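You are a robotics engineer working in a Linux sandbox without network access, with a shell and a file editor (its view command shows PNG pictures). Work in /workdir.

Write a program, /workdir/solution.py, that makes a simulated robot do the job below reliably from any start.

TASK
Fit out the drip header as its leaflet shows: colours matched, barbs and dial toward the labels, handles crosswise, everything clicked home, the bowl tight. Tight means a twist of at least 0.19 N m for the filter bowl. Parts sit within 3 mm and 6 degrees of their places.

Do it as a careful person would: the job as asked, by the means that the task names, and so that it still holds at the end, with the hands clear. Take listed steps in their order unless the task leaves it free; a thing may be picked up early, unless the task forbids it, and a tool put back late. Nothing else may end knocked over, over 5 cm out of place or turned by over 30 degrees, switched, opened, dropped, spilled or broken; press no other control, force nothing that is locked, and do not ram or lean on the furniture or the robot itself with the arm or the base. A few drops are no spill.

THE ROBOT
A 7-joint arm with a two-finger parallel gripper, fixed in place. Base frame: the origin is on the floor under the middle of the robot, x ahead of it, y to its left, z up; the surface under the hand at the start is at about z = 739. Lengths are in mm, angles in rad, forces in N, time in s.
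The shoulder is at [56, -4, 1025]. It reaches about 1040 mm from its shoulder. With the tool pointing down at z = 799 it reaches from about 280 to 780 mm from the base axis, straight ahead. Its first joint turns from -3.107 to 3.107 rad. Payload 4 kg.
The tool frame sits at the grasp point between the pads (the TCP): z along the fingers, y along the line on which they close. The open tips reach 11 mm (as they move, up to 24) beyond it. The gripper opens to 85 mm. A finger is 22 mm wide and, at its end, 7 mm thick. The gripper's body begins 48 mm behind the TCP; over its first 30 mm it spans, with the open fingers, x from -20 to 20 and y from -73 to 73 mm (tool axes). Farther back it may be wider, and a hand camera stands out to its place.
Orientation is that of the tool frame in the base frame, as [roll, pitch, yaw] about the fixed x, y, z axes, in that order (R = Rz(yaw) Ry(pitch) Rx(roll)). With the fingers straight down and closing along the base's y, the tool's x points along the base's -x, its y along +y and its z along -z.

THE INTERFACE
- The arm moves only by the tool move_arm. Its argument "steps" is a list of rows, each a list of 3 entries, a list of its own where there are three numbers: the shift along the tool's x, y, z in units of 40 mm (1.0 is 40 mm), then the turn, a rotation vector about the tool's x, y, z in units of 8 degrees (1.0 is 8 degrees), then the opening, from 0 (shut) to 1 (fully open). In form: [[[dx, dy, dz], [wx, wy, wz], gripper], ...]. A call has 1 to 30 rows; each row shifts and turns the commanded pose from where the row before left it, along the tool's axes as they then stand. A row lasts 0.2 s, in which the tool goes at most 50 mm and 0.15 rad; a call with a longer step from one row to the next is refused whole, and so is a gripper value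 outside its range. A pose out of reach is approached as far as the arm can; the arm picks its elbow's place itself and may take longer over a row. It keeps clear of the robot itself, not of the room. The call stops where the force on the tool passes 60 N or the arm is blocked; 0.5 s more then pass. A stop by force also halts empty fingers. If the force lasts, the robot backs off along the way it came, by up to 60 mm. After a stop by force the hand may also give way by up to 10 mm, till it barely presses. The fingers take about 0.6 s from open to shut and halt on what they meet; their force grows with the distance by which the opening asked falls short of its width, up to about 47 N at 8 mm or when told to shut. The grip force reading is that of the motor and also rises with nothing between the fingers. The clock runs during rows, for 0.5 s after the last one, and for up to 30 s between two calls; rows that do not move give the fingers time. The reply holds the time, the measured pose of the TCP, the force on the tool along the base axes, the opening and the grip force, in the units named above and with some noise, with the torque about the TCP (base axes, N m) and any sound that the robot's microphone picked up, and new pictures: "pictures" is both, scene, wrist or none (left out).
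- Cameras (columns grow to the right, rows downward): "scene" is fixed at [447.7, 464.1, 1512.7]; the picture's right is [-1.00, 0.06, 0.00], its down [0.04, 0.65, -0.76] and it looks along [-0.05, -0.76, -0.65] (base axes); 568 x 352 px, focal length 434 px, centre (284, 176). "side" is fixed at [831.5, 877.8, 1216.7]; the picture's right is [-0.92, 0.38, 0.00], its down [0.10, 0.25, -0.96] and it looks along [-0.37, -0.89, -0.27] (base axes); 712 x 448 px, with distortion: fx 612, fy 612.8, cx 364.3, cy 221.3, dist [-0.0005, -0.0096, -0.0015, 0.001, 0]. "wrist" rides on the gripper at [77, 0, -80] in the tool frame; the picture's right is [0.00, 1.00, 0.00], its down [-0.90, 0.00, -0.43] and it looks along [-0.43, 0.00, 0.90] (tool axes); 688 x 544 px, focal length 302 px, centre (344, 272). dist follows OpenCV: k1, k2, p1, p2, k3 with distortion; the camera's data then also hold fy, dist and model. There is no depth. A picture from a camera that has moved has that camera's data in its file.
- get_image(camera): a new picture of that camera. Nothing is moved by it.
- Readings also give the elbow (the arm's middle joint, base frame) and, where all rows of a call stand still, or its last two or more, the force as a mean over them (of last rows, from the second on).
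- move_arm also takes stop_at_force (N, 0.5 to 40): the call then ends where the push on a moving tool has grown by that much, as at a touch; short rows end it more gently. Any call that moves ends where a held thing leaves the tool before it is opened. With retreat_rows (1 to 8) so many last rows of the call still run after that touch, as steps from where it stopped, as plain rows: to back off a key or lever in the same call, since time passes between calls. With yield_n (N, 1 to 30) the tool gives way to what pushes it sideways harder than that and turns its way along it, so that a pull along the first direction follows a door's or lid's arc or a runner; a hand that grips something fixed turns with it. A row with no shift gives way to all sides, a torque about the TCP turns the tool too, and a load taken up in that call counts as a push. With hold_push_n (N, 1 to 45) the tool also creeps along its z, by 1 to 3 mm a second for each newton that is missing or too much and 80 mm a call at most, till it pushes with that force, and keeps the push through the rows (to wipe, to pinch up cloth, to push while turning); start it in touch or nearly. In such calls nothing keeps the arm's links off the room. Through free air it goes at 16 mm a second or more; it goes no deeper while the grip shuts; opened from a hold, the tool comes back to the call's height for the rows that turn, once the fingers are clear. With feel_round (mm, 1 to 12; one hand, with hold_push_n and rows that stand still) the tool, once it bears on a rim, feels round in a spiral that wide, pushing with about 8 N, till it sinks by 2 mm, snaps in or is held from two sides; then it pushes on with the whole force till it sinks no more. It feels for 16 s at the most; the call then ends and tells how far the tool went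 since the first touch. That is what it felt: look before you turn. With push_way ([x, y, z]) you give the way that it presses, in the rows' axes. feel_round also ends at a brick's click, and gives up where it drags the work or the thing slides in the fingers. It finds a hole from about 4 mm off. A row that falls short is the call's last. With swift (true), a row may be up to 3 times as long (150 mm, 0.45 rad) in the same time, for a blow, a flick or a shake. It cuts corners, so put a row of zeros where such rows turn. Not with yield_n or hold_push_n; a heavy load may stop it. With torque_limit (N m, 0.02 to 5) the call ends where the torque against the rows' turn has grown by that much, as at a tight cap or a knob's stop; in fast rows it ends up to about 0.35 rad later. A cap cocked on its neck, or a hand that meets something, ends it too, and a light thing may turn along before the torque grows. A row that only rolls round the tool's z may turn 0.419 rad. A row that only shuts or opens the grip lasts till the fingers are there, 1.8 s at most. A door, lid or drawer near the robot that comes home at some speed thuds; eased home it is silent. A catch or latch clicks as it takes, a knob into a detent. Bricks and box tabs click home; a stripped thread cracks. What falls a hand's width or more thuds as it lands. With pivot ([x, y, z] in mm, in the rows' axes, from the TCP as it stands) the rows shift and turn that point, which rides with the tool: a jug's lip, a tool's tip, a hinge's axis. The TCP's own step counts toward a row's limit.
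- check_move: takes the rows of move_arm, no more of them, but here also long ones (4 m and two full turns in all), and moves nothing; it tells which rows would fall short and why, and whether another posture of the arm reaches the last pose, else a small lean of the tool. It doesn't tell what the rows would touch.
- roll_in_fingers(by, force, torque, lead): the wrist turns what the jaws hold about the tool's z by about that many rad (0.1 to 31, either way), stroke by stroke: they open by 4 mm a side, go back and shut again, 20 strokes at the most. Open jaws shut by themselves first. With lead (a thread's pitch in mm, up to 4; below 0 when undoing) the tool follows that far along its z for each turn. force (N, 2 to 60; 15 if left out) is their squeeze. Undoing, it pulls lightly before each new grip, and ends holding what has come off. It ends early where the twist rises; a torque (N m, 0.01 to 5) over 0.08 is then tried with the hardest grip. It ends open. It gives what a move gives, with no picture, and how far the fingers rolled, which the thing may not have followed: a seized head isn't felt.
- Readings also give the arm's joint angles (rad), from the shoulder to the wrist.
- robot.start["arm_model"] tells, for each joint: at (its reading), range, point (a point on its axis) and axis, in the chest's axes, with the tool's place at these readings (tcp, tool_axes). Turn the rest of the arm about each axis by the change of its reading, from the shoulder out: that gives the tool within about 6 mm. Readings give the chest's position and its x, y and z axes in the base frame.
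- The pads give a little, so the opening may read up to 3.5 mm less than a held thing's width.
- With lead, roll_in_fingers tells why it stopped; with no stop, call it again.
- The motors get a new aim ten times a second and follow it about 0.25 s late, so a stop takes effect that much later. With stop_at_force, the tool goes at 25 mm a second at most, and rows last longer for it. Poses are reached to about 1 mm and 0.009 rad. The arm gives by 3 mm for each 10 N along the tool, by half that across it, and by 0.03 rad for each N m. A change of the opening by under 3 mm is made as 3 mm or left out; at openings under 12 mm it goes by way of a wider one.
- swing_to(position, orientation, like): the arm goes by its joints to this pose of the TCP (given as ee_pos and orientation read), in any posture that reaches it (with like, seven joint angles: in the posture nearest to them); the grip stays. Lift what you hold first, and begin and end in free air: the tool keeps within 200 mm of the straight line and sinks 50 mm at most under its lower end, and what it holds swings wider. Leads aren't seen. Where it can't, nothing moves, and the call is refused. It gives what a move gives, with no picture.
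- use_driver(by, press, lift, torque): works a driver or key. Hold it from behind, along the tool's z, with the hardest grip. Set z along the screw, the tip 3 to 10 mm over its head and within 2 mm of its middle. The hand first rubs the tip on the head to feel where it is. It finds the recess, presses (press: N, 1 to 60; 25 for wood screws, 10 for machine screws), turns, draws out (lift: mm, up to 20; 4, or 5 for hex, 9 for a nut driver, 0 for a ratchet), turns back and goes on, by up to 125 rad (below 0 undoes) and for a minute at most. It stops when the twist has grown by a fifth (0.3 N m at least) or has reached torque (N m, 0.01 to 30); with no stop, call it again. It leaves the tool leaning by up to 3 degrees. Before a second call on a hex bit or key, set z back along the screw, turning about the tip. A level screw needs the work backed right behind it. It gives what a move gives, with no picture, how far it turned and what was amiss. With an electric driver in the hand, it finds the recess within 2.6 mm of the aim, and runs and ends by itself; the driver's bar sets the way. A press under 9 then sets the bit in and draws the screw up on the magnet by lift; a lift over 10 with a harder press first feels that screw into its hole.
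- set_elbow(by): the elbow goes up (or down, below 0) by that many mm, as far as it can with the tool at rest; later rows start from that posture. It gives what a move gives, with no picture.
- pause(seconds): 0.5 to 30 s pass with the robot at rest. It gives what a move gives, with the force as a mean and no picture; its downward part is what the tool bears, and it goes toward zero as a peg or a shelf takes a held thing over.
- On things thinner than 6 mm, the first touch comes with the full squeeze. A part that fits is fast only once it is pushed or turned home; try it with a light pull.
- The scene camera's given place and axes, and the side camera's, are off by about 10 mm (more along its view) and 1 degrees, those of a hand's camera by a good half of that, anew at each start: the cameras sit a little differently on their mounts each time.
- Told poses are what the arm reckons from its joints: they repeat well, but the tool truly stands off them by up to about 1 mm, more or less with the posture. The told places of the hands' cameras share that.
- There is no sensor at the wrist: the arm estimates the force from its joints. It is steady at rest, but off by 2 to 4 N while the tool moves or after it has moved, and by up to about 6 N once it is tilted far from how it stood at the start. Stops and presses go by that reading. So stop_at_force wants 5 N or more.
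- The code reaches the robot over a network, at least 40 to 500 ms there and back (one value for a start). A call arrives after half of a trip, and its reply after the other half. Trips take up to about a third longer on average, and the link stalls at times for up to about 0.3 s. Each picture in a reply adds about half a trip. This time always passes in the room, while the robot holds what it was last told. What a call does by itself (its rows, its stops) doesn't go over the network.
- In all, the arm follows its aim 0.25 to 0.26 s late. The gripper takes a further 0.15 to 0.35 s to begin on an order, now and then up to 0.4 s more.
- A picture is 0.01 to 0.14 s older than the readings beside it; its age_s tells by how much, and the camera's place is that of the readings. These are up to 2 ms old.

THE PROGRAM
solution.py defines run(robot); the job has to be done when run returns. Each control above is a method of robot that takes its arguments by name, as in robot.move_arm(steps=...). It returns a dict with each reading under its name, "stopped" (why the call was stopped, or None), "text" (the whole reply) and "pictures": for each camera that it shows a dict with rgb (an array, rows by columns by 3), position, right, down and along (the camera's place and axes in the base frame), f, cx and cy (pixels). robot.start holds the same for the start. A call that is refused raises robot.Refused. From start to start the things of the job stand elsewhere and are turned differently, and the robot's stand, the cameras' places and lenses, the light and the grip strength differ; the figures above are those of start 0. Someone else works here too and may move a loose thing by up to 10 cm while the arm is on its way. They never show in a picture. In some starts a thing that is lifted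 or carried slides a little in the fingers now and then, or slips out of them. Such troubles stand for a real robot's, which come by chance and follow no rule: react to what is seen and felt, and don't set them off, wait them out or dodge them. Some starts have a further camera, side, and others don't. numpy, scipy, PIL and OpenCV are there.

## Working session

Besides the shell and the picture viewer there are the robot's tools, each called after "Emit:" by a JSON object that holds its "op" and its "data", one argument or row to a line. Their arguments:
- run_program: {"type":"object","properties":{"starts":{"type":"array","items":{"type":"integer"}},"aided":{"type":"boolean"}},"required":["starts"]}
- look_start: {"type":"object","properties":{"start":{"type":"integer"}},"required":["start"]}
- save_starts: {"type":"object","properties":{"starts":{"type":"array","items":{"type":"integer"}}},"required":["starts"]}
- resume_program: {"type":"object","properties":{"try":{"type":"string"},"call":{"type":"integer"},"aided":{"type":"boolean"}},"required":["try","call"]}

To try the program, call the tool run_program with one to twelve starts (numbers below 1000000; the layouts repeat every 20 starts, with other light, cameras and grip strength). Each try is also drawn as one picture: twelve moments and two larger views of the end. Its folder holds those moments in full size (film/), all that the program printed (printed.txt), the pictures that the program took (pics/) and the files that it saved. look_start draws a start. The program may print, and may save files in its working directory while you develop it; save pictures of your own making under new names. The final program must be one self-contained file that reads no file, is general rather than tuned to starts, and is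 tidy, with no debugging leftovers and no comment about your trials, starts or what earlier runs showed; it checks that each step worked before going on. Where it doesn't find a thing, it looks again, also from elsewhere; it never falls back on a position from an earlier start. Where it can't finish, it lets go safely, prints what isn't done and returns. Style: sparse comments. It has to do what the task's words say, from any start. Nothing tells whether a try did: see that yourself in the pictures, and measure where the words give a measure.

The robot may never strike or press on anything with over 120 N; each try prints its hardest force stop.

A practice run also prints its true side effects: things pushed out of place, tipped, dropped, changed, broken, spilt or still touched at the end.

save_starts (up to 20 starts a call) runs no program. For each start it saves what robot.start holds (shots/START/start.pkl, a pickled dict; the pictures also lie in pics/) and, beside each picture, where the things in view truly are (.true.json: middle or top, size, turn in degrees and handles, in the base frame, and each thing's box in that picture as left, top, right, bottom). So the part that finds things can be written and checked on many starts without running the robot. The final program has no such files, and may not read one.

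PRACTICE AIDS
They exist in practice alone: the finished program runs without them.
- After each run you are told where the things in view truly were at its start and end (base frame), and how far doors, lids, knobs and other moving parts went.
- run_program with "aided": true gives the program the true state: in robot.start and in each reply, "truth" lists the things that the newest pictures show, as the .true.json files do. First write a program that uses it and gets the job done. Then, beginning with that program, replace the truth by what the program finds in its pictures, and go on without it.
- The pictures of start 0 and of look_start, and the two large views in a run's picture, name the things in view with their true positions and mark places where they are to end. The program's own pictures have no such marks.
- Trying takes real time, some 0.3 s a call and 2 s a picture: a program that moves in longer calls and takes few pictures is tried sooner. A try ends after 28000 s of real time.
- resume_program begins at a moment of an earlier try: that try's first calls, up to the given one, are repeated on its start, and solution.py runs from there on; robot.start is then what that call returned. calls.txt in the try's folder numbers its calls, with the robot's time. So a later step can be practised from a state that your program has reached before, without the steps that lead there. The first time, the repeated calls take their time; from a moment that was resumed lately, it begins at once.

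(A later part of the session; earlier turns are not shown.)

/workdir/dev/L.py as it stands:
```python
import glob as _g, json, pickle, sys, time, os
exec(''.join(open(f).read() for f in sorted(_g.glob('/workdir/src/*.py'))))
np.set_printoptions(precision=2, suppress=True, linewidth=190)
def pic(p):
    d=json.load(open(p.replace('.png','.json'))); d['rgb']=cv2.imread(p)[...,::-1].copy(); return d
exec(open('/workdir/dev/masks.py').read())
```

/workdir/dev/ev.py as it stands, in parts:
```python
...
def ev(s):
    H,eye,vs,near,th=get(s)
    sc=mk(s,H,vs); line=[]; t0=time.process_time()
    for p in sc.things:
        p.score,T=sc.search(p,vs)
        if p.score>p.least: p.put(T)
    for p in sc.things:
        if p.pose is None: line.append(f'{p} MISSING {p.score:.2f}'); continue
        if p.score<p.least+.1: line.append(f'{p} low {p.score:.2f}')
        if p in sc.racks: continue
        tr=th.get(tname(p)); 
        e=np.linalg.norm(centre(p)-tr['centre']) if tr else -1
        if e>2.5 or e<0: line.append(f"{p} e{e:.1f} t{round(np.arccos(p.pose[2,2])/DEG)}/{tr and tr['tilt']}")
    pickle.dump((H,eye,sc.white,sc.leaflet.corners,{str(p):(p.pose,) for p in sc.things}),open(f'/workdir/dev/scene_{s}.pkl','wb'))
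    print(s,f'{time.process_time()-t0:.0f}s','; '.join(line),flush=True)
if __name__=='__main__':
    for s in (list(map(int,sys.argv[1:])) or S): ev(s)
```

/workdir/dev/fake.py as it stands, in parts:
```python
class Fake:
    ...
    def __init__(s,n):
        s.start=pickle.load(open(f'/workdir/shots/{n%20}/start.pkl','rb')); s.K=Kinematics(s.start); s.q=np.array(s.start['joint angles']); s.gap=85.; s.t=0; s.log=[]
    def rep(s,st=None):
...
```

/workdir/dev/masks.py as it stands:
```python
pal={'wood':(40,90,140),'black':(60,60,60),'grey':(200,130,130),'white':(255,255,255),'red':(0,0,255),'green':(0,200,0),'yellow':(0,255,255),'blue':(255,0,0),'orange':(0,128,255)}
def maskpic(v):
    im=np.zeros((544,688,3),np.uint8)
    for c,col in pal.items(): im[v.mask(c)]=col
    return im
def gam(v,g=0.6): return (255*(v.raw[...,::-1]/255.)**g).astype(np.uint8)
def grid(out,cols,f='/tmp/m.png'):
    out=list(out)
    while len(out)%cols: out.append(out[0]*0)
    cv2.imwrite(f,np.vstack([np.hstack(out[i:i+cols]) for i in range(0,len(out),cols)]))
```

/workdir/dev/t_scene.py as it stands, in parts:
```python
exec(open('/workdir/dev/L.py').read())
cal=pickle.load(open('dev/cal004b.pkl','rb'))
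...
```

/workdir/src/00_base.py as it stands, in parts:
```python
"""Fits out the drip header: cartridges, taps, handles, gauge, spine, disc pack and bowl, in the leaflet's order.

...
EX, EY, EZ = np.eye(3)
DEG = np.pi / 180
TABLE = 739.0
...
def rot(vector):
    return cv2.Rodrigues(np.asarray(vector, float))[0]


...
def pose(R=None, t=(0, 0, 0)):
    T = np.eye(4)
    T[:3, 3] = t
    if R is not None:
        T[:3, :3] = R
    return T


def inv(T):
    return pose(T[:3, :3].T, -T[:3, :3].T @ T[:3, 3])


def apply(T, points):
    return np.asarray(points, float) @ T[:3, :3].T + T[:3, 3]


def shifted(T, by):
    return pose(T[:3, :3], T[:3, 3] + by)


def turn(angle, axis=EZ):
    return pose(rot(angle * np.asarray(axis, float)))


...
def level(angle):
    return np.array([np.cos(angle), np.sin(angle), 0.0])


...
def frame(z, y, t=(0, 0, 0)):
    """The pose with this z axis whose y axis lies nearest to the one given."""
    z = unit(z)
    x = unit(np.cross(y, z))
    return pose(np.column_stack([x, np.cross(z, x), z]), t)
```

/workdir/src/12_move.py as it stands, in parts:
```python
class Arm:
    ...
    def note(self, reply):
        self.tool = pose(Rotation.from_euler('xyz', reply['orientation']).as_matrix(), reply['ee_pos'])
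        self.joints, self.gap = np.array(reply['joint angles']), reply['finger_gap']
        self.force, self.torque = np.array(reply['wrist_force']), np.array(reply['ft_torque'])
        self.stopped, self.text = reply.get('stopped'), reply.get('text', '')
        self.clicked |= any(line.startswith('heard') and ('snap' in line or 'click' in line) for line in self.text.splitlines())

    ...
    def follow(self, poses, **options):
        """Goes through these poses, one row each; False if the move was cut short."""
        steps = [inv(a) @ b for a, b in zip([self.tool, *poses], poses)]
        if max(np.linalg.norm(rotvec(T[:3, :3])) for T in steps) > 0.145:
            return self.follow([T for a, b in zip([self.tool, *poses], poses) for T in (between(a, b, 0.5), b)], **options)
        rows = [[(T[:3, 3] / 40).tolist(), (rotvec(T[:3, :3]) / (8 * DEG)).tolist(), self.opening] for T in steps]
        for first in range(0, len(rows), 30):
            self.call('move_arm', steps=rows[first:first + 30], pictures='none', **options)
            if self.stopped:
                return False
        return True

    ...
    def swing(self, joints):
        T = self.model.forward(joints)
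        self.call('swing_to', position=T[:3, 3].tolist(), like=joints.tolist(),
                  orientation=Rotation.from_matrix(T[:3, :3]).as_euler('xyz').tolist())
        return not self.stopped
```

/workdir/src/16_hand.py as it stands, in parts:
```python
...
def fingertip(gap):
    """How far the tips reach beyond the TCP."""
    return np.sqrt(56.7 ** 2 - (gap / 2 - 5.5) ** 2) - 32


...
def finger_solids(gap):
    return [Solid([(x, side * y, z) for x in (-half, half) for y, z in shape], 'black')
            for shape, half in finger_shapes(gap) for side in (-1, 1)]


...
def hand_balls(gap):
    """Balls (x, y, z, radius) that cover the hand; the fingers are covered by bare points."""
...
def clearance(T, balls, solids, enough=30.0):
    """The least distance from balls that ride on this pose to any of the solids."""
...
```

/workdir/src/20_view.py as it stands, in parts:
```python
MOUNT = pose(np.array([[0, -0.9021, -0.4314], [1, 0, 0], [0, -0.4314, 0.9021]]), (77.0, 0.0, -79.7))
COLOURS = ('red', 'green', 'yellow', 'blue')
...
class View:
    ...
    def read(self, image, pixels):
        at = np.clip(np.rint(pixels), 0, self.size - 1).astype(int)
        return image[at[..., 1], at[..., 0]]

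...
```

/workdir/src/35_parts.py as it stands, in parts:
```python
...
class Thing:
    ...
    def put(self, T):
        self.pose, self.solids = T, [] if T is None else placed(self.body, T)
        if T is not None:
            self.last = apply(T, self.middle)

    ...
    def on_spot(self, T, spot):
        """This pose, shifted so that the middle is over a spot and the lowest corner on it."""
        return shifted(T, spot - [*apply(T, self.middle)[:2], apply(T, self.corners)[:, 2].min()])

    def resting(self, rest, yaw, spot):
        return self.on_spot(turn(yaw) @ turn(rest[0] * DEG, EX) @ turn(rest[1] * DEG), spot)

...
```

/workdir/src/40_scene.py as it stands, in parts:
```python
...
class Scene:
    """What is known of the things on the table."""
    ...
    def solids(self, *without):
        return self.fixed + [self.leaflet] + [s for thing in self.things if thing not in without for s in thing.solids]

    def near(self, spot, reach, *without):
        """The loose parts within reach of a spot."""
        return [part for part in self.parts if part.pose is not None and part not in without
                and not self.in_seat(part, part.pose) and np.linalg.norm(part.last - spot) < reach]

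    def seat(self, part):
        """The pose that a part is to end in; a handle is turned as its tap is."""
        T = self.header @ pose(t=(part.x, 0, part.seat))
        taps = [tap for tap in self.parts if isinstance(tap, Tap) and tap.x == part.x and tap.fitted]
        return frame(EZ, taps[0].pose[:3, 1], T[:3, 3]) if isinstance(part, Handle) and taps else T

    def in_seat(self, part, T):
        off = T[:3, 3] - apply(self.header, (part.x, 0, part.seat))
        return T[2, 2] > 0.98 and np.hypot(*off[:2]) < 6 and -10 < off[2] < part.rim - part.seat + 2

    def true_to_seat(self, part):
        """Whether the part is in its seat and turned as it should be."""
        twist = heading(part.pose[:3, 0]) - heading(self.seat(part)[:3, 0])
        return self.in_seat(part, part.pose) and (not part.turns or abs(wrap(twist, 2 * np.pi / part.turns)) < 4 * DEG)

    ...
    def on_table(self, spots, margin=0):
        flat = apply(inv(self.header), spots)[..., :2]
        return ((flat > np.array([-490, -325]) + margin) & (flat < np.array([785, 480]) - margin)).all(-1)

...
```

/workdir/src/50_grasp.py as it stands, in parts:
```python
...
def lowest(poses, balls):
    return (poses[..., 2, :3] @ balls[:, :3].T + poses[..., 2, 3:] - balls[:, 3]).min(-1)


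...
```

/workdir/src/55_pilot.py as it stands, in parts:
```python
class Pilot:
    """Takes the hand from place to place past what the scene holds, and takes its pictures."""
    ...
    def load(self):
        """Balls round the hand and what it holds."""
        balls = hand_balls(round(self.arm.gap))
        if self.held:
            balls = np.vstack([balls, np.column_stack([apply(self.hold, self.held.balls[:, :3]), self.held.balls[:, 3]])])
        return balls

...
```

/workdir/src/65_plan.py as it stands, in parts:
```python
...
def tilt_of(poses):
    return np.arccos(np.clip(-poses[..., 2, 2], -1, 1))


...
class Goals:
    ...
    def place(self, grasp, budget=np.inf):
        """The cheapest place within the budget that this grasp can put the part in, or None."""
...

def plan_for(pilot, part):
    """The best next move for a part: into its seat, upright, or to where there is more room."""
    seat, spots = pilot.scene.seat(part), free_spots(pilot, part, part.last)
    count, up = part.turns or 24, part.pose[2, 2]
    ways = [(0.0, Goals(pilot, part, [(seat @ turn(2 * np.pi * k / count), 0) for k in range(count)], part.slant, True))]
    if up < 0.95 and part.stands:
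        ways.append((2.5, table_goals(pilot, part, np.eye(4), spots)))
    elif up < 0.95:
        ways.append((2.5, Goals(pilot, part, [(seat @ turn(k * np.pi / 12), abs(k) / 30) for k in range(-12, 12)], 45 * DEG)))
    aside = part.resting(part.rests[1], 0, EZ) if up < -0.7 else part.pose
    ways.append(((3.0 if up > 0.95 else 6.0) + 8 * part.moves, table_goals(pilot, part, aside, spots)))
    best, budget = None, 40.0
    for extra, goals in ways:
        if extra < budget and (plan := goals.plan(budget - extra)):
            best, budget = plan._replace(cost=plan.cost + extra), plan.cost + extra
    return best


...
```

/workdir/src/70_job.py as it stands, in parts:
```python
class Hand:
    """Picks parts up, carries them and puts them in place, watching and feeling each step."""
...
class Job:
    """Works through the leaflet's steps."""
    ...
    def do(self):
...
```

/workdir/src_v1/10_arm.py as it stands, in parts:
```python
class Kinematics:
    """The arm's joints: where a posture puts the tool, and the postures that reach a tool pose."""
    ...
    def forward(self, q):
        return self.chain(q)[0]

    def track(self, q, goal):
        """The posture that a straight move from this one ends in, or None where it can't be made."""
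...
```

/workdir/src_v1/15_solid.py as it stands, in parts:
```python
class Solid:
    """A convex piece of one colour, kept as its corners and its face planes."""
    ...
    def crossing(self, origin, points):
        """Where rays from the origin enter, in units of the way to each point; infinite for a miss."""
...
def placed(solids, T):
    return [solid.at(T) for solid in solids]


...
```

```bash
cd /workdir; cat > dev/sim.py <<'E'
# offline stand-in: sim.py [-v] [-t] starts...   (-t: troubles)
exec(open('/workdir/dev/L.py').read())
import traceback
RGB={'wood':(120,75,45),'black':(48,52,58),'grey':(75,85,97),'white':(215,222,235),'pale':(205,212,225),'red':(170,35,35),'green':(30,130,60),'yellow':(190,155,25),'blue':(35,75,170),'orange':(205,90,25),'print':(170,178,190)}
LOOSE={'cartridge':59,'tap':60,'handle':112,'gauge':58.5,'spine':59.5,'disc pack':70,'bowl':67}
def load_scene(s,noise=0,rng=None):
    H,eye,white,L,th=pickle.load(open(f'/workdir/dev/scene_{s}.pkl','rb')); sc=Scene(H,list(COLOURS)); sc.leaflet=Solid(L,'print'); sc.white=np.array([140,140,128.])
    for t in sc.things:
        T=th[str(t)][0]
        if not isinstance(t,Spine): T=shifted(T,(TABLE-apply(T,t.corners)[:,2].min())*EZ)
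        t.put(shifted(T,rng.normal(0,noise,3)*[1,1,0]) if noise else T)
    return sc,eye
class Sim:
    class Refused(Exception): pass
    def __init__(s,n,troubles=False,verbose=False):
        s.start=pickle.load(open(f'/workdir/shots/{n%20}/start.pkl','rb')); s.K=Kinematics(s.start); s.q=np.array(s.start['joint angles']); s.gap=85.; s.t=0
        s.W,s.eye=load_scene(n); s.held=None; s.rng=np.random.default_rng(n); s.tr=troubles; s.v=verbose; s.home=set(); s.notes=[]; s.pics=0; s.moved=set(); s.heard=''
    def note(s,*a):
        m=' '.join(map(str,a)); 
        if not s.notes or s.notes[-1].split('|')[0]!=m.split('|')[0]: s.notes.append(m); s.v and print('   !',m)
    def rep(s,st=None):
        T=s.K.forward(s.q); h,s.heard=s.heard,''
        return {'ee_pos':T[:3,3],'orientation':Rotation.from_matrix(T[:3,:3]).as_euler('xyz'),'joint angles':s.q.copy(),'finger_gap':s.gap,'wrist_force':[0,0,0],'ft_torque':[0,0,0],'stopped':st,'text':h,'time':s.t}
    def get_image(s,camera):
        s.t+=.3; s.pics+=1; T=s.K.forward(s.q); C=T@s.eye; M=T@MOUNT; o=C[:3,3]; f=302; h,w=272,344
        u,v=np.meshgrid((np.arange(w)*2+.5-343.5)/f,(np.arange(h)*2+.5-271.5)/f); rays=np.stack([u,v,u*0+1],-1)@C[:3,:3].T
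        depth=np.where(rays[...,2]<-.01,(TABLE-o[2])/np.minimum(rays[...,2],-.01),1e5); im=np.where(s.W.on_table(o+rays*depth[...,None],-12)[...,None],[140,140,128.],[190,190,190.])
        own=[(x,t) for t in s.W.things for x in t.solids]+[(x,None) for x in s.W.fixed+s.W.labels+[s.W.leaflet]+placed(finger_solids(round(s.gap)),T)]
        for so,t in own:
            c=(so.corners-o)@C[:3,:3]
            if c[:,2].max()<5: continue
            if c[:,2].min()<5: x0,x1,y0,y1=0,w,0,h
            else:
                p=(c[:,:2]/c[:,2:]*f+[344,272])/2; x0,y0=np.clip(p.min(0)-1,0,[w,h]).astype(int); x1,y1=np.clip(p.max(0)+2,0,[w,h]).astype(int)
            if x1<=x0 or y1<=y0: continue
            r=rays[y0:y1,x0:x1]; d=so.crossing(o,o+r.reshape(-1,3)).reshape(r.shape[:2]); m=(d<depth[y0:y1,x0:x1])&(d>0)
            if not m.any(): continue
            col=np.ones((m.sum(),1))*RGB[so.colour]
            if t is not None and t.shading:
                P=apply(inv(t.pose),o+r[m]*d[m,None])
                if isinstance(t,Bowl): col[P[:,2]<28]*=.75
                if isinstance(t,Spine): col[(P[:,2]>10)&(P[:,2]<72)&(np.arctan2(P[:,1],P[:,0])%(np.pi/2)<.4)]*=.35
                if isinstance(t,Handle): col[(P[:,2]<.1)&(np.abs(P[:,:2]).max(1)<3.7)]*=.4
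            depth[y0:y1,x0:x1][m]=d[m]; im[y0:y1,x0:x1][m]=col
        im=cv2.GaussianBlur(cv2.resize(im.astype(np.uint8),(688,544)),(0,0),.8); s.im=im
        return {'pictures':{'wrist':{'rgb':im,'position':M[:3,3],'right':M[:3,0],'down':M[:3,1],'along':M[:3,2],'f':f,'cx':344,'cy':272}}}
    def floor(s,p,P):
        off=apply(inv(s.W.header),P[:3,3])-[p.x,0,0]; d=np.hypot(*off[:2])
        if P[2,2]>.98 and d<10: return TABLE+((p.seat if p in s.home else LOOSE[p.name]) if d<1.3 or off[2]<p.rim-2 else p.rim)
        return TABLE+P[2,3]-apply(P,p.corners)[:,2].min()
    def fall(s,p):
        spot=p.last*[1,1,0]+TABLE*EZ
        for k in range(200):
            T=p.resting(p.rests[s.rng.integers(len(p.rests))] if not isinstance(p,(Gauge,Tap,Bowl,Spine)) else p.rests[1],s.rng.uniform(0,6.3),spot+s.rng.normal(0,40+k,3)*[1,1,0])
            if s.W.on_table(T[:3,3],30) and clearance(T,p.balls,s.W.solids(p))>8: break
        p.put(T)
    def visit(s,q):
        T=s.K.forward(q); s.q=q
        if s.held: s.held.put(T@s.hold)
        for name,sol in [('fixed',s.W.fixed+[s.W.leaflet])]+[(str(t),t.solids) for t in s.W.things if t is not s.held]:
            c=clearance(T,hand_balls(round(s.gap)),sol,1)
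            if c<(-.2 if s.gap>1 else -2): s.note('hand hits',name,'|',round(c,1),'t',round(s.t))
            if s.held and not(np.hypot(*(s.held.pose[:2,3]-s.W.seat(s.held)[:2,3]))<6 or isinstance(s.held,Spine) and 'rack' in name):
                c=clearance(s.held.pose,s.held.balls,sol,1)
                if c<-1: s.note(s.held,'hits',name,'|',round(c,1),'t',round(s.t))
        if lowest(T,hand_balls(round(s.gap)))<TABLE-.3: s.note('hand hits table |',round(lowest(T,hand_balls(round(s.gap)))-TABLE,1),round(s.t))
        if s.tr:
            for p in s.W.near(T[:3,3],170,s.held):
                if p not in s.moved and not isinstance(p,Spine):
                    s.moved.add(p)
                    if s.rng.random()<.12:
                        for k in range(50):
                            N=p.on_spot(turn(s.rng.uniform(0,6.3))@p.pose,p.last*[1,1,0]+TABLE*EZ+level(s.rng.uniform(0,6.3))*s.rng.uniform(40,100))
                            if s.W.on_table(N[:3,3],40) and clearance(N,p.balls,s.W.solids(p))>15: p.put(N); s.note('MOVED',p); break
            if s.held and s.held.pose[2,3]>TABLE+100 and T[2,3]>TABLE+140:
                r=s.rng.random()
                if r<.002: p,s.held=s.held,None; s.gap=0; s.fall(p); s.note('DROPPED',p); return 'the held thing left the tool'
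                if r<.006: s.hold=pose(t=-T[2,:3]*[1,0,1]*s.rng.uniform(2,5))@turn(s.rng.normal(0,.04),EY)@s.hold; s.note('SLID',s.held)
    def swing_to(s,position,orientation,like):
        a,b=s.q,np.array(like); d=np.abs(b-a).max(); s.t+=2+d/.45
        for q in np.linspace(a,b,int(d*8)+2)[1:]:
            if st:=s.visit(q): return s.rep(st)
        return s.rep()
    def pause(s,seconds): s.t+=seconds; return s.rep()
    def fingers(s,g,T):
        if s.held and g>s.gap+2:
            p,s.held=s.held,None; z=s.floor(p,p.pose)
            if s.W.in_seat(p,p.pose): p.put(frame(EZ,p.pose[:3,1],[*s.W.seat(p)[:2,3],p.pose[2,3] if isinstance(p,Cartridge) else z]))
            elif p.pose[2,3]-z>6: s.note('let fall',p,round(p.pose[2,3]-z)); s.fall(p)
            else: p.put(p.on_spot(frame(EZ,p.pose[:3,1]) if p.pose[2,2]>.95 else p.pose,p.last*[1,1,0]+TABLE*EZ))
        if not s.held and g<s.gap-2:
            for p in s.W.parts:
                for l in p.grips if p.pose is not None else ():
                    P=apply(inv(T)@p.pose,np.linspace(l.start,l.end,20)); tip=fingertip(l.width); m=(np.abs(P[:,0])<12)&(P[:,2]<tip+1)&(P[:,2]>tip-38)&(np.abs(P[:,1])<s.gap/2-l.width/2+1)
                    if m.any() and g<l.width and (l.ways is None or abs((inv(T)@p.pose)[1,:3]@l.ways[0])>.95):
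                        s.held,s.hold=p,inv(T)@p.pose; s.hold[1,3]-=P[m,1].mean(); s.gap=l.width-1.2; s.home.discard(p); return
        if not s.held: s.gap=g
    def bottom(s,T):
        "how far the tool may sink"
        if s.held: P=T@s.hold; return P[2,3]-s.floor(s.held,P),s.held
        for p in s.W.parts:
            tip=apply(T,(0,0,fingertip(s.gap)-1.3))
            if s.gap<21 and s.W.in_seat(p,p.pose) and np.hypot(*(tip-p.pose[:3,3])[:2])<4 and abs(tip[2]-p.pose[2,3]-p.height)<9: return tip[2]-p.pose[2,3]-p.height,p
        return 1e3,None
    def move_arm(s,steps,stop_at_force=None,hold_push_n=None,feel_round=None,**k):
        assert 1<=len(steps)<=30
        T=s.K.forward(s.q); s.t+=.8
        for d,w,g in steps:
            assert np.linalg.norm(d)*40<=50 and np.linalg.norm(w)*8*DEG<=.15 and 0<=g<=1,(d,w)
            N=T@pose(rot(np.array(w)*8*DEG),np.array(d)*40); s.t+=max(.2,np.linalg.norm(d)*40/25 if stop_at_force else 0); st=None
            if hold_push_n:
                if feel_round and s.held:
                    off=(s.W.seat(s.held)[:3,3]-(N@s.hold)[:3,3])*[1,1,0]; s.t+=3
                    if np.linalg.norm(off)<feel_round+1: N=shifted(N,off)
                room,p=s.bottom(N)
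                if p and hold_push_n>=28 and room<3 and s.W.in_seat(p,p.pose) and p not in s.home:
                    s.home.add(p); s.heard='heard: snap' if p.clicks else ''
                    if not s.held: p.put(shifted(p.pose,(p.seat+TABLE-p.pose[2,3])*EZ))
                N=shifted(N,-min(s.bottom(N)[0],40 if feel_round else 6)*EZ)
            room,p=s.bottom(N)
            if room<-.1 and N[2,3]<T[2,3]-.01:
                N=shifted(N,-room*EZ); st='force'
                if not stop_at_force: s.note('unguarded contact',p,round(room,1))
            if isinstance(s.held,Bowl) and s.W.in_seat(s.held,s.held.pose) and s.held.pose[2,3]<TABLE+67.5 and N[2,3]>T[2,3]+1: return s.rep('force')
            T=N; q=s.K.track(s.q,T)
            if q is None: s.note('row short |',round(s.t)); return s.rep('short')
            s.fingers(g*85,T)
            if st:=s.visit(q) or st: return s.rep(st)
        return s.rep()
    def roll_in_fingers(s,**k):
        s.t+=80; b=s.W.parts[-1]; b.put(shifted(b.pose,(TABLE+59-b.pose[2,3])*EZ)); s.home.add(b); return s.rep('the twist at the wrist rose')
def one(n,tr,v):
    r=Sim(n,tr,v); P=Pilot(r); P.scene,P.eye=load_scene(n,1.0,r.rng); P.watching=True; t0=time.process_time(); costs=[]
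    pick=Hand.pick; pf=globals()['plan_for']
    def plan2(pilot,part):
        t=time.process_time(); p=pf(pilot,part); dt=time.process_time()-t
        d=f'{part} ' + ('none' if not p else f'{"F" if p.final else "s"}{p.cost:.1f} {tilt_of(part.pose@p.grasp.tool)/DEG:.0f}/{tilt_of(p.place.goal@p.grasp.tool)/DEG:.0f}')
        v and print(f't{r.t:.0f}',d,f'cpu{dt:.1f}',flush=True)
        if not p or p.cost>(4 if p.final else 8): costs.append(d)
        return p
    globals()['plan_for']=plan2
    try: Job(P).do()
    except Exception: traceback.print_exc()
    globals()['plan_for']=pf
    bad=[str(p) for p in r.W.parts if not(r.W.true_to_seat(p) and (p in r.home or isinstance(p,Pack)))]
    print(f'== {n} t{r.t:.0f} cpu{time.process_time()-t0:.0f} pics{r.pics}','BAD '+str(bad) if bad else 'ok',costs,r.notes,flush=True)
    return r,P
if __name__=='__main__':
    for n in [int(a) for a in sys.argv[1:] if a.isdigit()]: r,P=one(n,'-t' in sys.argv,'-v' in sys.argv)
E
export OMP_NUM_THREADS=1 OPENBLAS_NUM_THREADS=1; (timeout 550 python3 dev/sim.py -v 32 > /tmp/s1.txt 2>&1 & timeout 550 python3 dev/sim.py -v 0 > /tmp/s2.txt 2>&1; wait); tail -50 /tmp/s1.txt;  tail -50 /tmp/s2.txt
```

```text
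t309 yellow tap s6.6 7/7 cpu0.3
t338 yellow tap s4.9 23/68 cpu0.2
t370 yellow tap F1.0 0/0 cpu0.7
t409 blue tap s6.6 7/7 cpu0.2
t416 blue tap s6.6 8/8 cpu0.2
t440 blue tap s14.6 8/8 cpu0.2
t440 blue tap s14.6 8/8 cpu0.2
t440 blue tap s14.6 8/8 cpu0.2
t460 blue tap s22.6 8/8 cpu0.2
t460 blue tap s22.6 8/8 cpu0.2
t460 blue tap s22.6 8/8 cpu0.2
t481 blue tap s30.6 8/8 cpu0.3
t481 blue tap s30.6 8/8 cpu0.3
t481 blue tap s30.6 8/8 cpu0.3
t501 blue tap s38.6 8/8 cpu0.3
t501 blue tap s38.6 8/8 cpu0.3
t501 blue tap s38.6 8/8 cpu0.3
t521 blue tap none cpu0.1
t521 blue tap none cpu0.1
t521 blue tap none cpu0.1
blue tap: there is no way to take hold of the blue tap
t524 blue tap none cpu0.1
t524 blue tap none cpu0.1
t524 blue tap none cpu0.1
blue tap: there is no way to take hold of the blue tap
t527 blue tap none cpu0.1
t527 blue tap none cpu0.1
t527 blue tap none cpu0.1
blue tap: there is no way to take hold of the blue tap
t527 blue tap none cpu0.1
t527 blue tap none cpu0.1
t527 blue tap none cpu0.1
blue tap: there is no way to take hold of the blue tap
t527 blue tap none cpu0.1
t527 blue tap none cpu0.1
t527 blue tap none cpu0.1
blue tap: there is no way to take hold of the blue tap
t527 blue tap none cpu0.1
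t527 blue tap none cpu0.2
t527 blue tap none cpu0.2
blue tap: there is no way to take hold of the blue tap
t527 blue tap none cpu0.2
t527 blue tap none cpu0.2
t527 blue tap none cpu0.2
blue tap: there is no way to take hold of the blue tap
t527 blue tap none cpu0.2
t527 blue tap none cpu0.2
t527 blue tap none cpu0.2
blue tap: there is no way to take hold of the blue tap
== 32 t527 cpu55 pics87 BAD ['blue tap', 'red handle', 'green handle', 'yellow handle', 'blue handle', 'gauge', 'spine', 'disc pack', 'bowl'] ['blue tap s14.6 8/8', 'blue tap s14.6 8/8', 'blue tap s14.6 8/8', 'blue tap s22.6 8/8', 'blue tap s22.6 8/8', 'blue tap s22.6 8/8', 'blue tap s30.6 8/8', 'blue tap s30.6 8/8', 'blue tap s30.6 8/8', 'blue tap s38.6 8/8', 'blue tap s38.6 8/8', 'blue tap s38.6 8/8', 'blue tap none', 'blue tap none', 'blue tap none', 'blue tap none', 'blue tap none', 'blue tap none', 'blue tap none', 'blue tap none', 'blue tap none', 'blue tap none', 'blue tap none', 'blue tap none', 'blue tap none', 'blue tap none', 'blue tap none', 'blue tap none', 'blue tap none', 'blue tap none', 'blue tap none', 'blue tap none', 'blue tap none', 'blue tap none', 'blue tap none', 'blue tap none'] []
t348 yellow tap s6.6 8/8 cpu0.2
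yellow tap: there is no free way there
t351 green tap F1.0 0/0 cpu0.4
green tap: there is no free way there
t354 yellow tap s6.6 8/8 cpu0.2
yellow tap: there is no free way there
   ! row short | 356
t356 green tap F1.0 0/0 cpu0.4
green tap: there is no free way there
t357 yellow tap s6.6 8/8 cpu0.2
yellow tap: there is no free way there
t358 green tap F1.0 0/0 cpu0.4
green tap: there is no free way there
t359 yellow tap s6.6 8/8 cpu0.2
yellow tap: there is no free way there
t360 green tap F1.0 0/0 cpu0.4
green tap: there is no free way there
t361 yellow tap s6.6 8/8 cpu0.2
yellow tap: there is no free way there
t363 green tap F1.0 0/0 cpu0.4
green tap: there is no free way there
t364 yellow tap s6.6 8/8 cpu0.2
yellow tap: there is no free way there
t365 green tap F1.0 0/0 cpu0.4
green tap: there is no free way there
t366 yellow tap s6.6 8/8 cpu0.2
yellow tap: there is no free way there
t367 green tap F1.0 0/0 cpu0.4
green tap: there is no free way there
t368 yellow tap s6.6 8/8 cpu0.2
yellow tap: there is no free way there
t369 green tap F1.0 0/0 cpu0.4
green tap: there is no free way there
t371 yellow tap s6.6 8/8 cpu0.2
yellow tap: there is no free way there
t372 green tap F1.0 0/0 cpu0.4
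green tap: there is no free way there
t373 yellow tap s6.6 8/8 cpu0.2
yellow tap: there is no free way there
t374 green tap F1.0 0/0 cpu0.5
green tap: there is no free way there
t375 yellow tap s6.6 8/8 cpu0.2
yellow tap: there is no free way there
t376 green tap F1.0 0/0 cpu0.6
green tap: there is no free way there
t377 yellow tap s6.6 8/8 cpu0.2
yellow tap: there is no free way there
t378 yellow tap s6.6 8/8 cpu0.2
yellow tap: there is no free way there
== 0 t380 cpu54 pics57 BAD ['green tap', 'yellow tap', 'red handle', 'green handle', 'yellow handle', 'blue handle', 'gauge', 'spine', 'disc pack', 'bowl'] [] ['let fall green tap 89', 'row short | 356']
```

```bash
cd /workdir; wc -l src/*; ls dev
```

```text
   91 src/00_base.py
   83 src/10_arm.py
   63 src/12_move.py
   47 src/15_solid.py
   56 src/16_hand.py
  159 src/20_view.py
  109 src/25_fit.py
  114 src/30_header.py
  184 src/35_parts.py
  262 src/40_scene.py
   68 src/50_grasp.py
  109 src/55_pilot.py
   51 src/60_survey.py
  129 src/65_plan.py
  363 src/70_job.py
 1888 total
L.py
build.py
cal004.pkl
cal004b.pkl
cal_0.pkl
cal_10.pkl
cal_13.pkl
cal_14.pkl
cal_21.pkl
cal_22.pkl
cal_23.pkl
cal_24.pkl
cal_27.pkl
cal_28.pkl
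cal_29.pkl
cal_30.pkl
cal_31.pkl
cal_32.pkl
cal_35.pkl
cal_36.pkl
cal_37.pkl
cal_38.pkl
cal_39.pkl
cal_5.pkl
cal_6.pkl
data.py
dims.py
drop_0.pkl
drop_13.pkl
drop_14.pkl
drop_5.pkl
ds.py
ev.py
ev.sh
fake.py
h_data.py
h_survey.py
h_x1.py
hdr0.py
hdr1.py
hdr2.py
lg.sh
masks.py
mkscene.py
mont.py
scene_0.pkl
scene_10.pkl
scene_13.pkl
scene_14.pkl
scene_21.pkl
scene_22.pkl
scene_23.pkl
scene_24.pkl
scene_27.pkl
scene_28.pkl
scene_29.pkl
scene_30.pkl
scene_31.pkl
scene_32.pkl
scene_35.pkl
scene_36.pkl
scene_37.pkl
scene_38.pkl
scene_39.pkl
scene_5.pkl
scene_6.pkl
show.py
sim.py
t_cal.py
t_scene.py
u.py
x.py
```

```bash
cd /workdir; cat src/00_base.py src/10_arm.py src/12_move.py src/15_solid.py src/16_hand.py
```

```text
"""Fits out the drip header: cartridges, taps, handles, gauge, spine, disc pack and bowl, in the leaflet's order.

Lengths are in mm and angles in rad. A pose is a 4x4 matrix in the base frame unless it says otherwise.
"""
import collections
import contextlib
import functools
import itertools

import cv2
import numpy as np
from scipy.linalg import block_diag
from scipy.spatial import ConvexHull
from scipy.spatial.distance import cdist
from scipy.spatial.transform import Rotation

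EX, EY, EZ = np.eye(3)
DEG = np.pi / 180
TABLE = 739.0


class Trouble(Exception):
    """A step did not work."""


def unit(v):
    v = np.asarray(v, float)
    return v / np.maximum(np.linalg.norm(v, axis=-1, keepdims=True), 1e-9)


def rot(vector):
    return cv2.Rodrigues(np.asarray(vector, float))[0]


def rotvec(R):
    return cv2.Rodrigues(np.ascontiguousarray(R))[0][:, 0]


def pose(R=None, t=(0, 0, 0)):
    T = np.eye(4)
    T[:3, 3] = t
    if R is not None:
        T[:3, :3] = R
    return T


def inv(T):
    return pose(T[:3, :3].T, -T[:3, :3].T @ T[:3, 3])


def apply(T, points):
    return np.asarray(points, float) @ T[:3, :3].T + T[:3, 3]


def shifted(T, by):
    return pose(T[:3, :3], T[:3, 3] + by)


def turn(angle, axis=EZ):
    return pose(rot(angle * np.asarray(axis, float)))


def nudge(six):
    return pose(rot(six[3:]), six[:3])


def between(A, B, share):
    return pose(rot(share * rotvec(B[:3, :3] @ A[:3, :3].T)) @ A[:3, :3], A[:3, 3] + share * (B[:3, 3] - A[:3, 3]))


def wrap(angle, period=2 * np.pi):
    return (angle + period / 2) % period - period / 2


def heading(v):
    return float(np.arctan2(v[1], v[0]))


def level(angle):
    return np.array([np.cos(angle), np.sin(angle), 0.0])


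def angle_between(a, b):
    return float(np.arccos(np.clip(unit(a) @ unit(b), -1, 1)))


def frame(z, y, t=(0, 0, 0)):
    """The pose with this z axis whose y axis lies nearest to the one given."""
    z = unit(z)
    x = unit(np.cross(y, z))
    return pose(np.column_stack([x, np.cross(z, x), z]), t)


class Kinematics:
    """The arm's joints: where a posture puts the tool, and the postures that reach a tool pose."""
    UPPER, FORE, HAND = 420.8, 314.3, 309.5
    SWIVELS = np.linspace(-0.9, 0.9, 7)

    def __init__(self, start):
        model = start['arm_model']
        chest = pose(np.array(start['chest axes']).T, start['chest position'])
        self.rest = np.array(model['at'])
        self.range = np.array(model['range'])
        self.points = apply(chest, model['point'])
        self.axes = unit(np.array(model['axis']) @ chest[:3, :3].T)
        self.tool = chest @ pose(np.array(model['tool_axes']).T, model['tcp'])
        self.shoulder = np.array([*self.points[0, :2], self.points[1, 2]])

    def chain(self, q):
        """The tool's pose and its Jacobian, in metres and rad."""
        T, points, axes = np.eye(4), [], []
        for point, axis, change in zip(self.points, self.axes, q - self.rest):
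            points.append(apply(T, point))
            axes.append(T[:3, :3] @ axis)
            R = rot(axis * change)
            T = T @ pose(R, point - R @ point)
        T = T @ self.tool
        return T, np.hstack([np.cross(axes, T[:3, 3] - points) / 1000, axes]).T

    def forward(self, q):
        return self.chain(q)[0]

    def track(self, q, goal):
        """The posture that a straight move from this one ends in, or None where it can't be made."""
        for _ in range(40):
            T, J = self.chain(q)
            error = np.concatenate([(goal[:3, 3] - T[:3, 3]) / 1000, rotvec(goal[:3, :3] @ T[:3, :3].T)])
            if np.abs(error).max() < 3e-4:
                return q if q[3] > 0.14 else None
            step = J.T @ np.linalg.solve(J @ J.T + 1e-6 * np.eye(6), error)
            q = q + step * min(1, 0.15 / np.abs(step).max())
            if (q < self.range[:, 0]).any() or (q > self.range[:, 1]).any():
                return None
        return None

    def postures(self, poses):
        """For each pose, rough joint angles at each swivel of the elbow and either way of the wrist, and their strain."""
        line = poses[:, None, :3, 3] - self.HAND * poses[:, None, :3, 2] - self.shoulder
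        reach = np.linalg.norm(line, axis=-1, keepdims=True)
        along, span = line / reach, reach.clip(120, self.UPPER + self.FORE - 0.1)
        up = unit(EZ - along * along[..., 2:])
        a = (self.UPPER ** 2 - self.FORE ** 2 + span ** 2) / (2 * span)
        out = np.cos(self.SWIVELS)[:, None] * up + np.sin(self.SWIVELS)[:, None] * np.cross(along, up)
        upper = (a * along + np.sqrt(self.UPPER ** 2 - a ** 2) * out) / self.UPPER
        ahead = np.where((upper * along)[..., :2].sum(-1) < 0, -1, 1)
        q1, q2 = np.arctan2(ahead * upper[..., 1], ahead * upper[..., 0]), ahead * np.arccos(upper[..., 2].clip(-1, 1))
        R = self._zy(q1, q2)
        fore = np.einsum('...ji,...j->...i', R, unit(line - self.UPPER * upper))
        q3, q4 = -np.arctan2(fore[..., 1], fore[..., 0]), np.arccos(fore[..., 2].clip(-1, 1))
        M = (R @ self._zy(-q3, q4)).swapaxes(-1, -2) @ (poses[:, None, :3, :3] * [-1, -1, 1])
        q5, q7 = -np.arctan2(M[..., 1, 2], M[..., 0, 2]), -np.arctan2(M[..., 2, 1], -M[..., 2, 0])
        q6 = np.arccos(M[..., 2, 2].clip(-1, 1))
        q = np.concatenate([np.stack([q1, q2, q3, q4, q5, q6, q7], -1),
                            np.stack([q1, q2, q3, q4, wrap(q5 + np.pi), -q6, wrap(q7 + np.pi)], -1)], 1)
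        margin = np.minimum(q - self.range[:, 0], self.range[:, 1] - q).min(-1)
        reach, singular = reach[..., 0], np.exp(-(q[..., 5] / 0.3) ** 2) * np.sin(q[..., 4]) ** 2
        strain = (0.5 * np.tile(self.SWIVELS, 2) ** 2 + 0.05 * (q[..., 4] ** 2 + q[..., 2] ** 2) + 0.02 * q[..., 6] ** 2
                  + 12 * np.maximum(0.35 - margin, 0) ** 2 + np.maximum(reach - 710, 0) / 15 + 2 * singular)
        return q, np.where((margin > 0.04) & (reach < self.UPPER + self.FORE - 2), strain, np.inf)

    def easiest(self, *poses):
        """The least strained posture for the first pose from which straight moves reach the others, or None."""
        q, strain = self.postures(np.array(poses))
        worst = strain.max(0)
        for k in np.argsort(worst)[:np.isfinite(worst).sum()]:
            joints = self.track(q[0, k], poses[0])
            if joints is not None and all(self.track(joints, T) is not None for T in poses[1:]):
                return joints
        return None

    @staticmethod
    def _zy(a, b):
        ca, sa, cb, sb = np.cos(a), np.sin(a), np.cos(b), np.sin(b)
        return np.stack([ca * cb, -sa, ca * sb, sa * cb, ca, sa * sb, -sb, 0 * a, cb], -1).reshape(*a.shape, 3, 3)


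class Arm:
    """Sends moves to the robot and keeps its newest readings."""

    def __init__(self, robot):
        self.robot, self.model = robot, Kinematics(robot.start)
        self.opening, self.clicked = 1.0, False
        self.note(robot.start)

    def note(self, reply):
        self.tool = pose(Rotation.from_euler('xyz', reply['orientation']).as_matrix(), reply['ee_pos'])
        self.joints, self.gap = np.array(reply['joint angles']), reply['finger_gap']
        self.force, self.torque = np.array(reply['wrist_force']), np.array(reply['ft_torque'])
        self.stopped, self.text = reply.get('stopped'), reply.get('text', '')
        self.clicked |= any(line.startswith('heard') and ('snap' in line or 'click' in line) for line in self.text.splitlines())

    def call(self, name, **arguments):
        try:
            self.note(getattr(self.robot, name)(**arguments))
        except self.robot.Refused as refusal:
            raise Trouble(f'the robot refused a move: {refusal}') from refusal

    def follow(self, poses, **options):
        """Goes through these poses, one row each; False if the move was cut short."""
        steps = [inv(a) @ b for a, b in zip([self.tool, *poses], poses)]
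        if max(np.linalg.norm(rotvec(T[:3, :3])) for T in steps) > 0.145:
            return self.follow([T for a, b in zip([self.tool, *poses], poses) for T in (between(a, b, 0.5), b)], **options)
        rows = [[(T[:3, 3] / 40).tolist(), (rotvec(T[:3, :3]) / (8 * DEG)).tolist(), self.opening] for T in steps]
        for first in range(0, len(rows), 30):
            self.call('move_arm', steps=rows[first:first + 30], pictures='none', **options)
            if self.stopped:
                return False
        return True

    def line(self, goal, stride=25.0, **options):
        step = inv(self.tool) @ goal
        count = int(max(np.linalg.norm(step[:3, 3]) / stride, np.linalg.norm(rotvec(step[:3, :3])) / 0.1)) + 1
        return self.follow([between(self.tool, goal, (k + 1) / count) for k in range(count)], **options)

    def rise(self, height, stride=25.0):
        return self.line(shifted(self.tool, height * EZ), stride)

    def settle(self, goal, within=0.5):
        """Takes up what the joints' friction left of a move."""
        for _ in range(3):
            error = inv(self.tool) @ goal
            if np.linalg.norm(error[:3, 3]) < within and np.linalg.norm(rotvec(error[:3, :3])) < 0.012:
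                break
            self.line(goal)

    def rest(self, rows=1, **options):
        return self.follow([self.tool] * rows, **options)

    def set_gap(self, gap):
        self.opening = float(np.clip(gap / 85, 0, 1))
        self.rest()

    def swing(self, joints):
        T = self.model.forward(joints)
        self.call('swing_to', position=T[:3, 3].tolist(), like=joints.tolist(),
                  orientation=Rotation.from_matrix(T[:3, :3]).as_euler('xyz').tolist())
        return not self.stopped


class Solid:
    """A convex piece of one colour, kept as its corners and its face planes."""

    def __init__(self, corners, colour, planes=None):
        self.corners, self.colour = np.asarray(corners, float), colour
        self.planes = np.unique(ConvexHull(self.corners).equations.round(5), axis=0) if planes is None else planes
        self.middle = (self.corners.max(0) + self.corners.min(0)) / 2
        self.radius = np.linalg.norm(self.corners - self.middle, axis=1).max()

    def at(self, T):
        return Solid(apply(T, self.corners), self.colour, self.planes @ inv(T))

    def distance(self, points):
        """Never more than the true distance; below zero inside."""
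        return (points @ self.planes[:, :3].T + self.planes[:, 3]).max(-1)

    def crossing(self, origin, points):
        """Where rays from the origin enter, in units of the way to each point; infinite for a miss."""
        slope = (points - origin) @ self.planes[:, :3].T
        height = self.planes[:, :3] @ origin + self.planes[:, 3]
        t = -height / np.where(np.abs(slope) < 1e-9, 1e-9, slope)
        enter, leave = np.where(slope < 0, t, 0).max(1), np.where(slope >= 0, t, np.inf).min(1)
        return np.where(enter < leave, enter, np.inf)


def box(x, y, z, colour):
    return Solid(list(itertools.product(x, y, z)), colour)


def lathe(profile, colour, sides=24, phase=0.0):
    """The solid swept by (radius, height) pairs round the z axis."""
    angles = phase + np.arange(sides) * 2 * np.pi / sides
    return Solid([(r * np.cos(a), r * np.sin(a), z) for r, z in profile for a in angles], colour)


def rod(radius, low, high, colour, sides=24, phase=0.0):
    return lathe([(radius, low), (radius, high)], colour, sides, phase)


def placed(solids, T):
    return [solid.at(T) for solid in solids]


def middle_of(solids):
    return max(solids, key=lambda solid: solid.radius).middle


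BODY = np.array([(0, y, -66, 20) for y in (-22, 0, 22)] + [(0, y, -88, 30) for y in (-16, 16)]
                + [(0, 0, z, 41) for z in (-112, -140, -170)] + [(0, 0, z, 50) for z in (-205, -245, -285, -310)]
                + [(80, y, -95, 23) for y in (-10, 10)] + [(55, 0, -110, 20), (-42, 0, -92, 19), (-42, 0, -108, 19)]
                + [(x, y, -148, 20) for x in (45, 63) for y in (-30, 0, 30)], float)
PALM = box((-32, 32), (-38, 38), (-90, -58), 'black')


def fingertip(gap):
    """How far the tips reach beyond the TCP."""
    return np.sqrt(56.7 ** 2 - (gap / 2 - 5.5) ** 2) - 32


def finger_shapes(gap):
    """The side view (y, z) of a finger and of its links, each with its half width."""
    y, z = gap / 2, fingertip(gap)
    pad = [(y, z), (y + 7, z), (y + 13, z - 6), (y + 13, z - 38), (y, z - 38)]
    links = [(y + 1, z - 43), (y + 13, z - 38), (y + 31, z - 44), (63 + gap / 10, -56 - gap / 4), (7, -77)]
    return (np.array(pad), 11), (np.array(links), 19)


@functools.cache
def finger_solids(gap):
    return [Solid([(x, side * y, z) for x in (-half, half) for y, z in shape], 'black')
            for shape, half in finger_shapes(gap) for side in (-1, 1)]


@functools.cache
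def hand_balls(gap):
    """Balls (x, y, z, radius) that cover the hand; the fingers are covered by bare points."""
    points = []
    for shape, half in finger_shapes(gap):
        for a, b in zip(shape, np.roll(shape, -1, 0)):
            edge = np.linspace(a, b, int(np.linalg.norm(b - a) / (0.65 * half)) + 1, endpoint=False)
            points += [(x, side * y, z, 0) for y, z in edge for x in np.linspace(-half, half, 4) for side in (-1, 1)]
    return np.vstack([points, BODY])


def balls_round(solids):
    return np.array([(*corner, 0) for solid in solids for corner in solid.corners[::1 + len(solid.corners) // 32]]
                    + [(*solid.middle, -solid.distance(solid.middle)) for solid in solids])


def clearance(T, balls, solids, enough=30.0):
    """The least distance from balls that ride on this pose to any of the solids."""
    centres, least = apply(T, balls[:, :3]), enough
    if not solids:
        return least
    middles, radii = np.array([s.middle for s in solids]), np.array([s.radius for s in solids])
    near = cdist(middles, centres) - balls[:, 3] - radii[:, None]
    for k in np.flatnonzero(near.min(1) < enough):
        close = near[k] < least
        if close.any():
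            least = min(least, (solids[k].distance(centres[close]) - balls[close, 3]).min())
    return least
```

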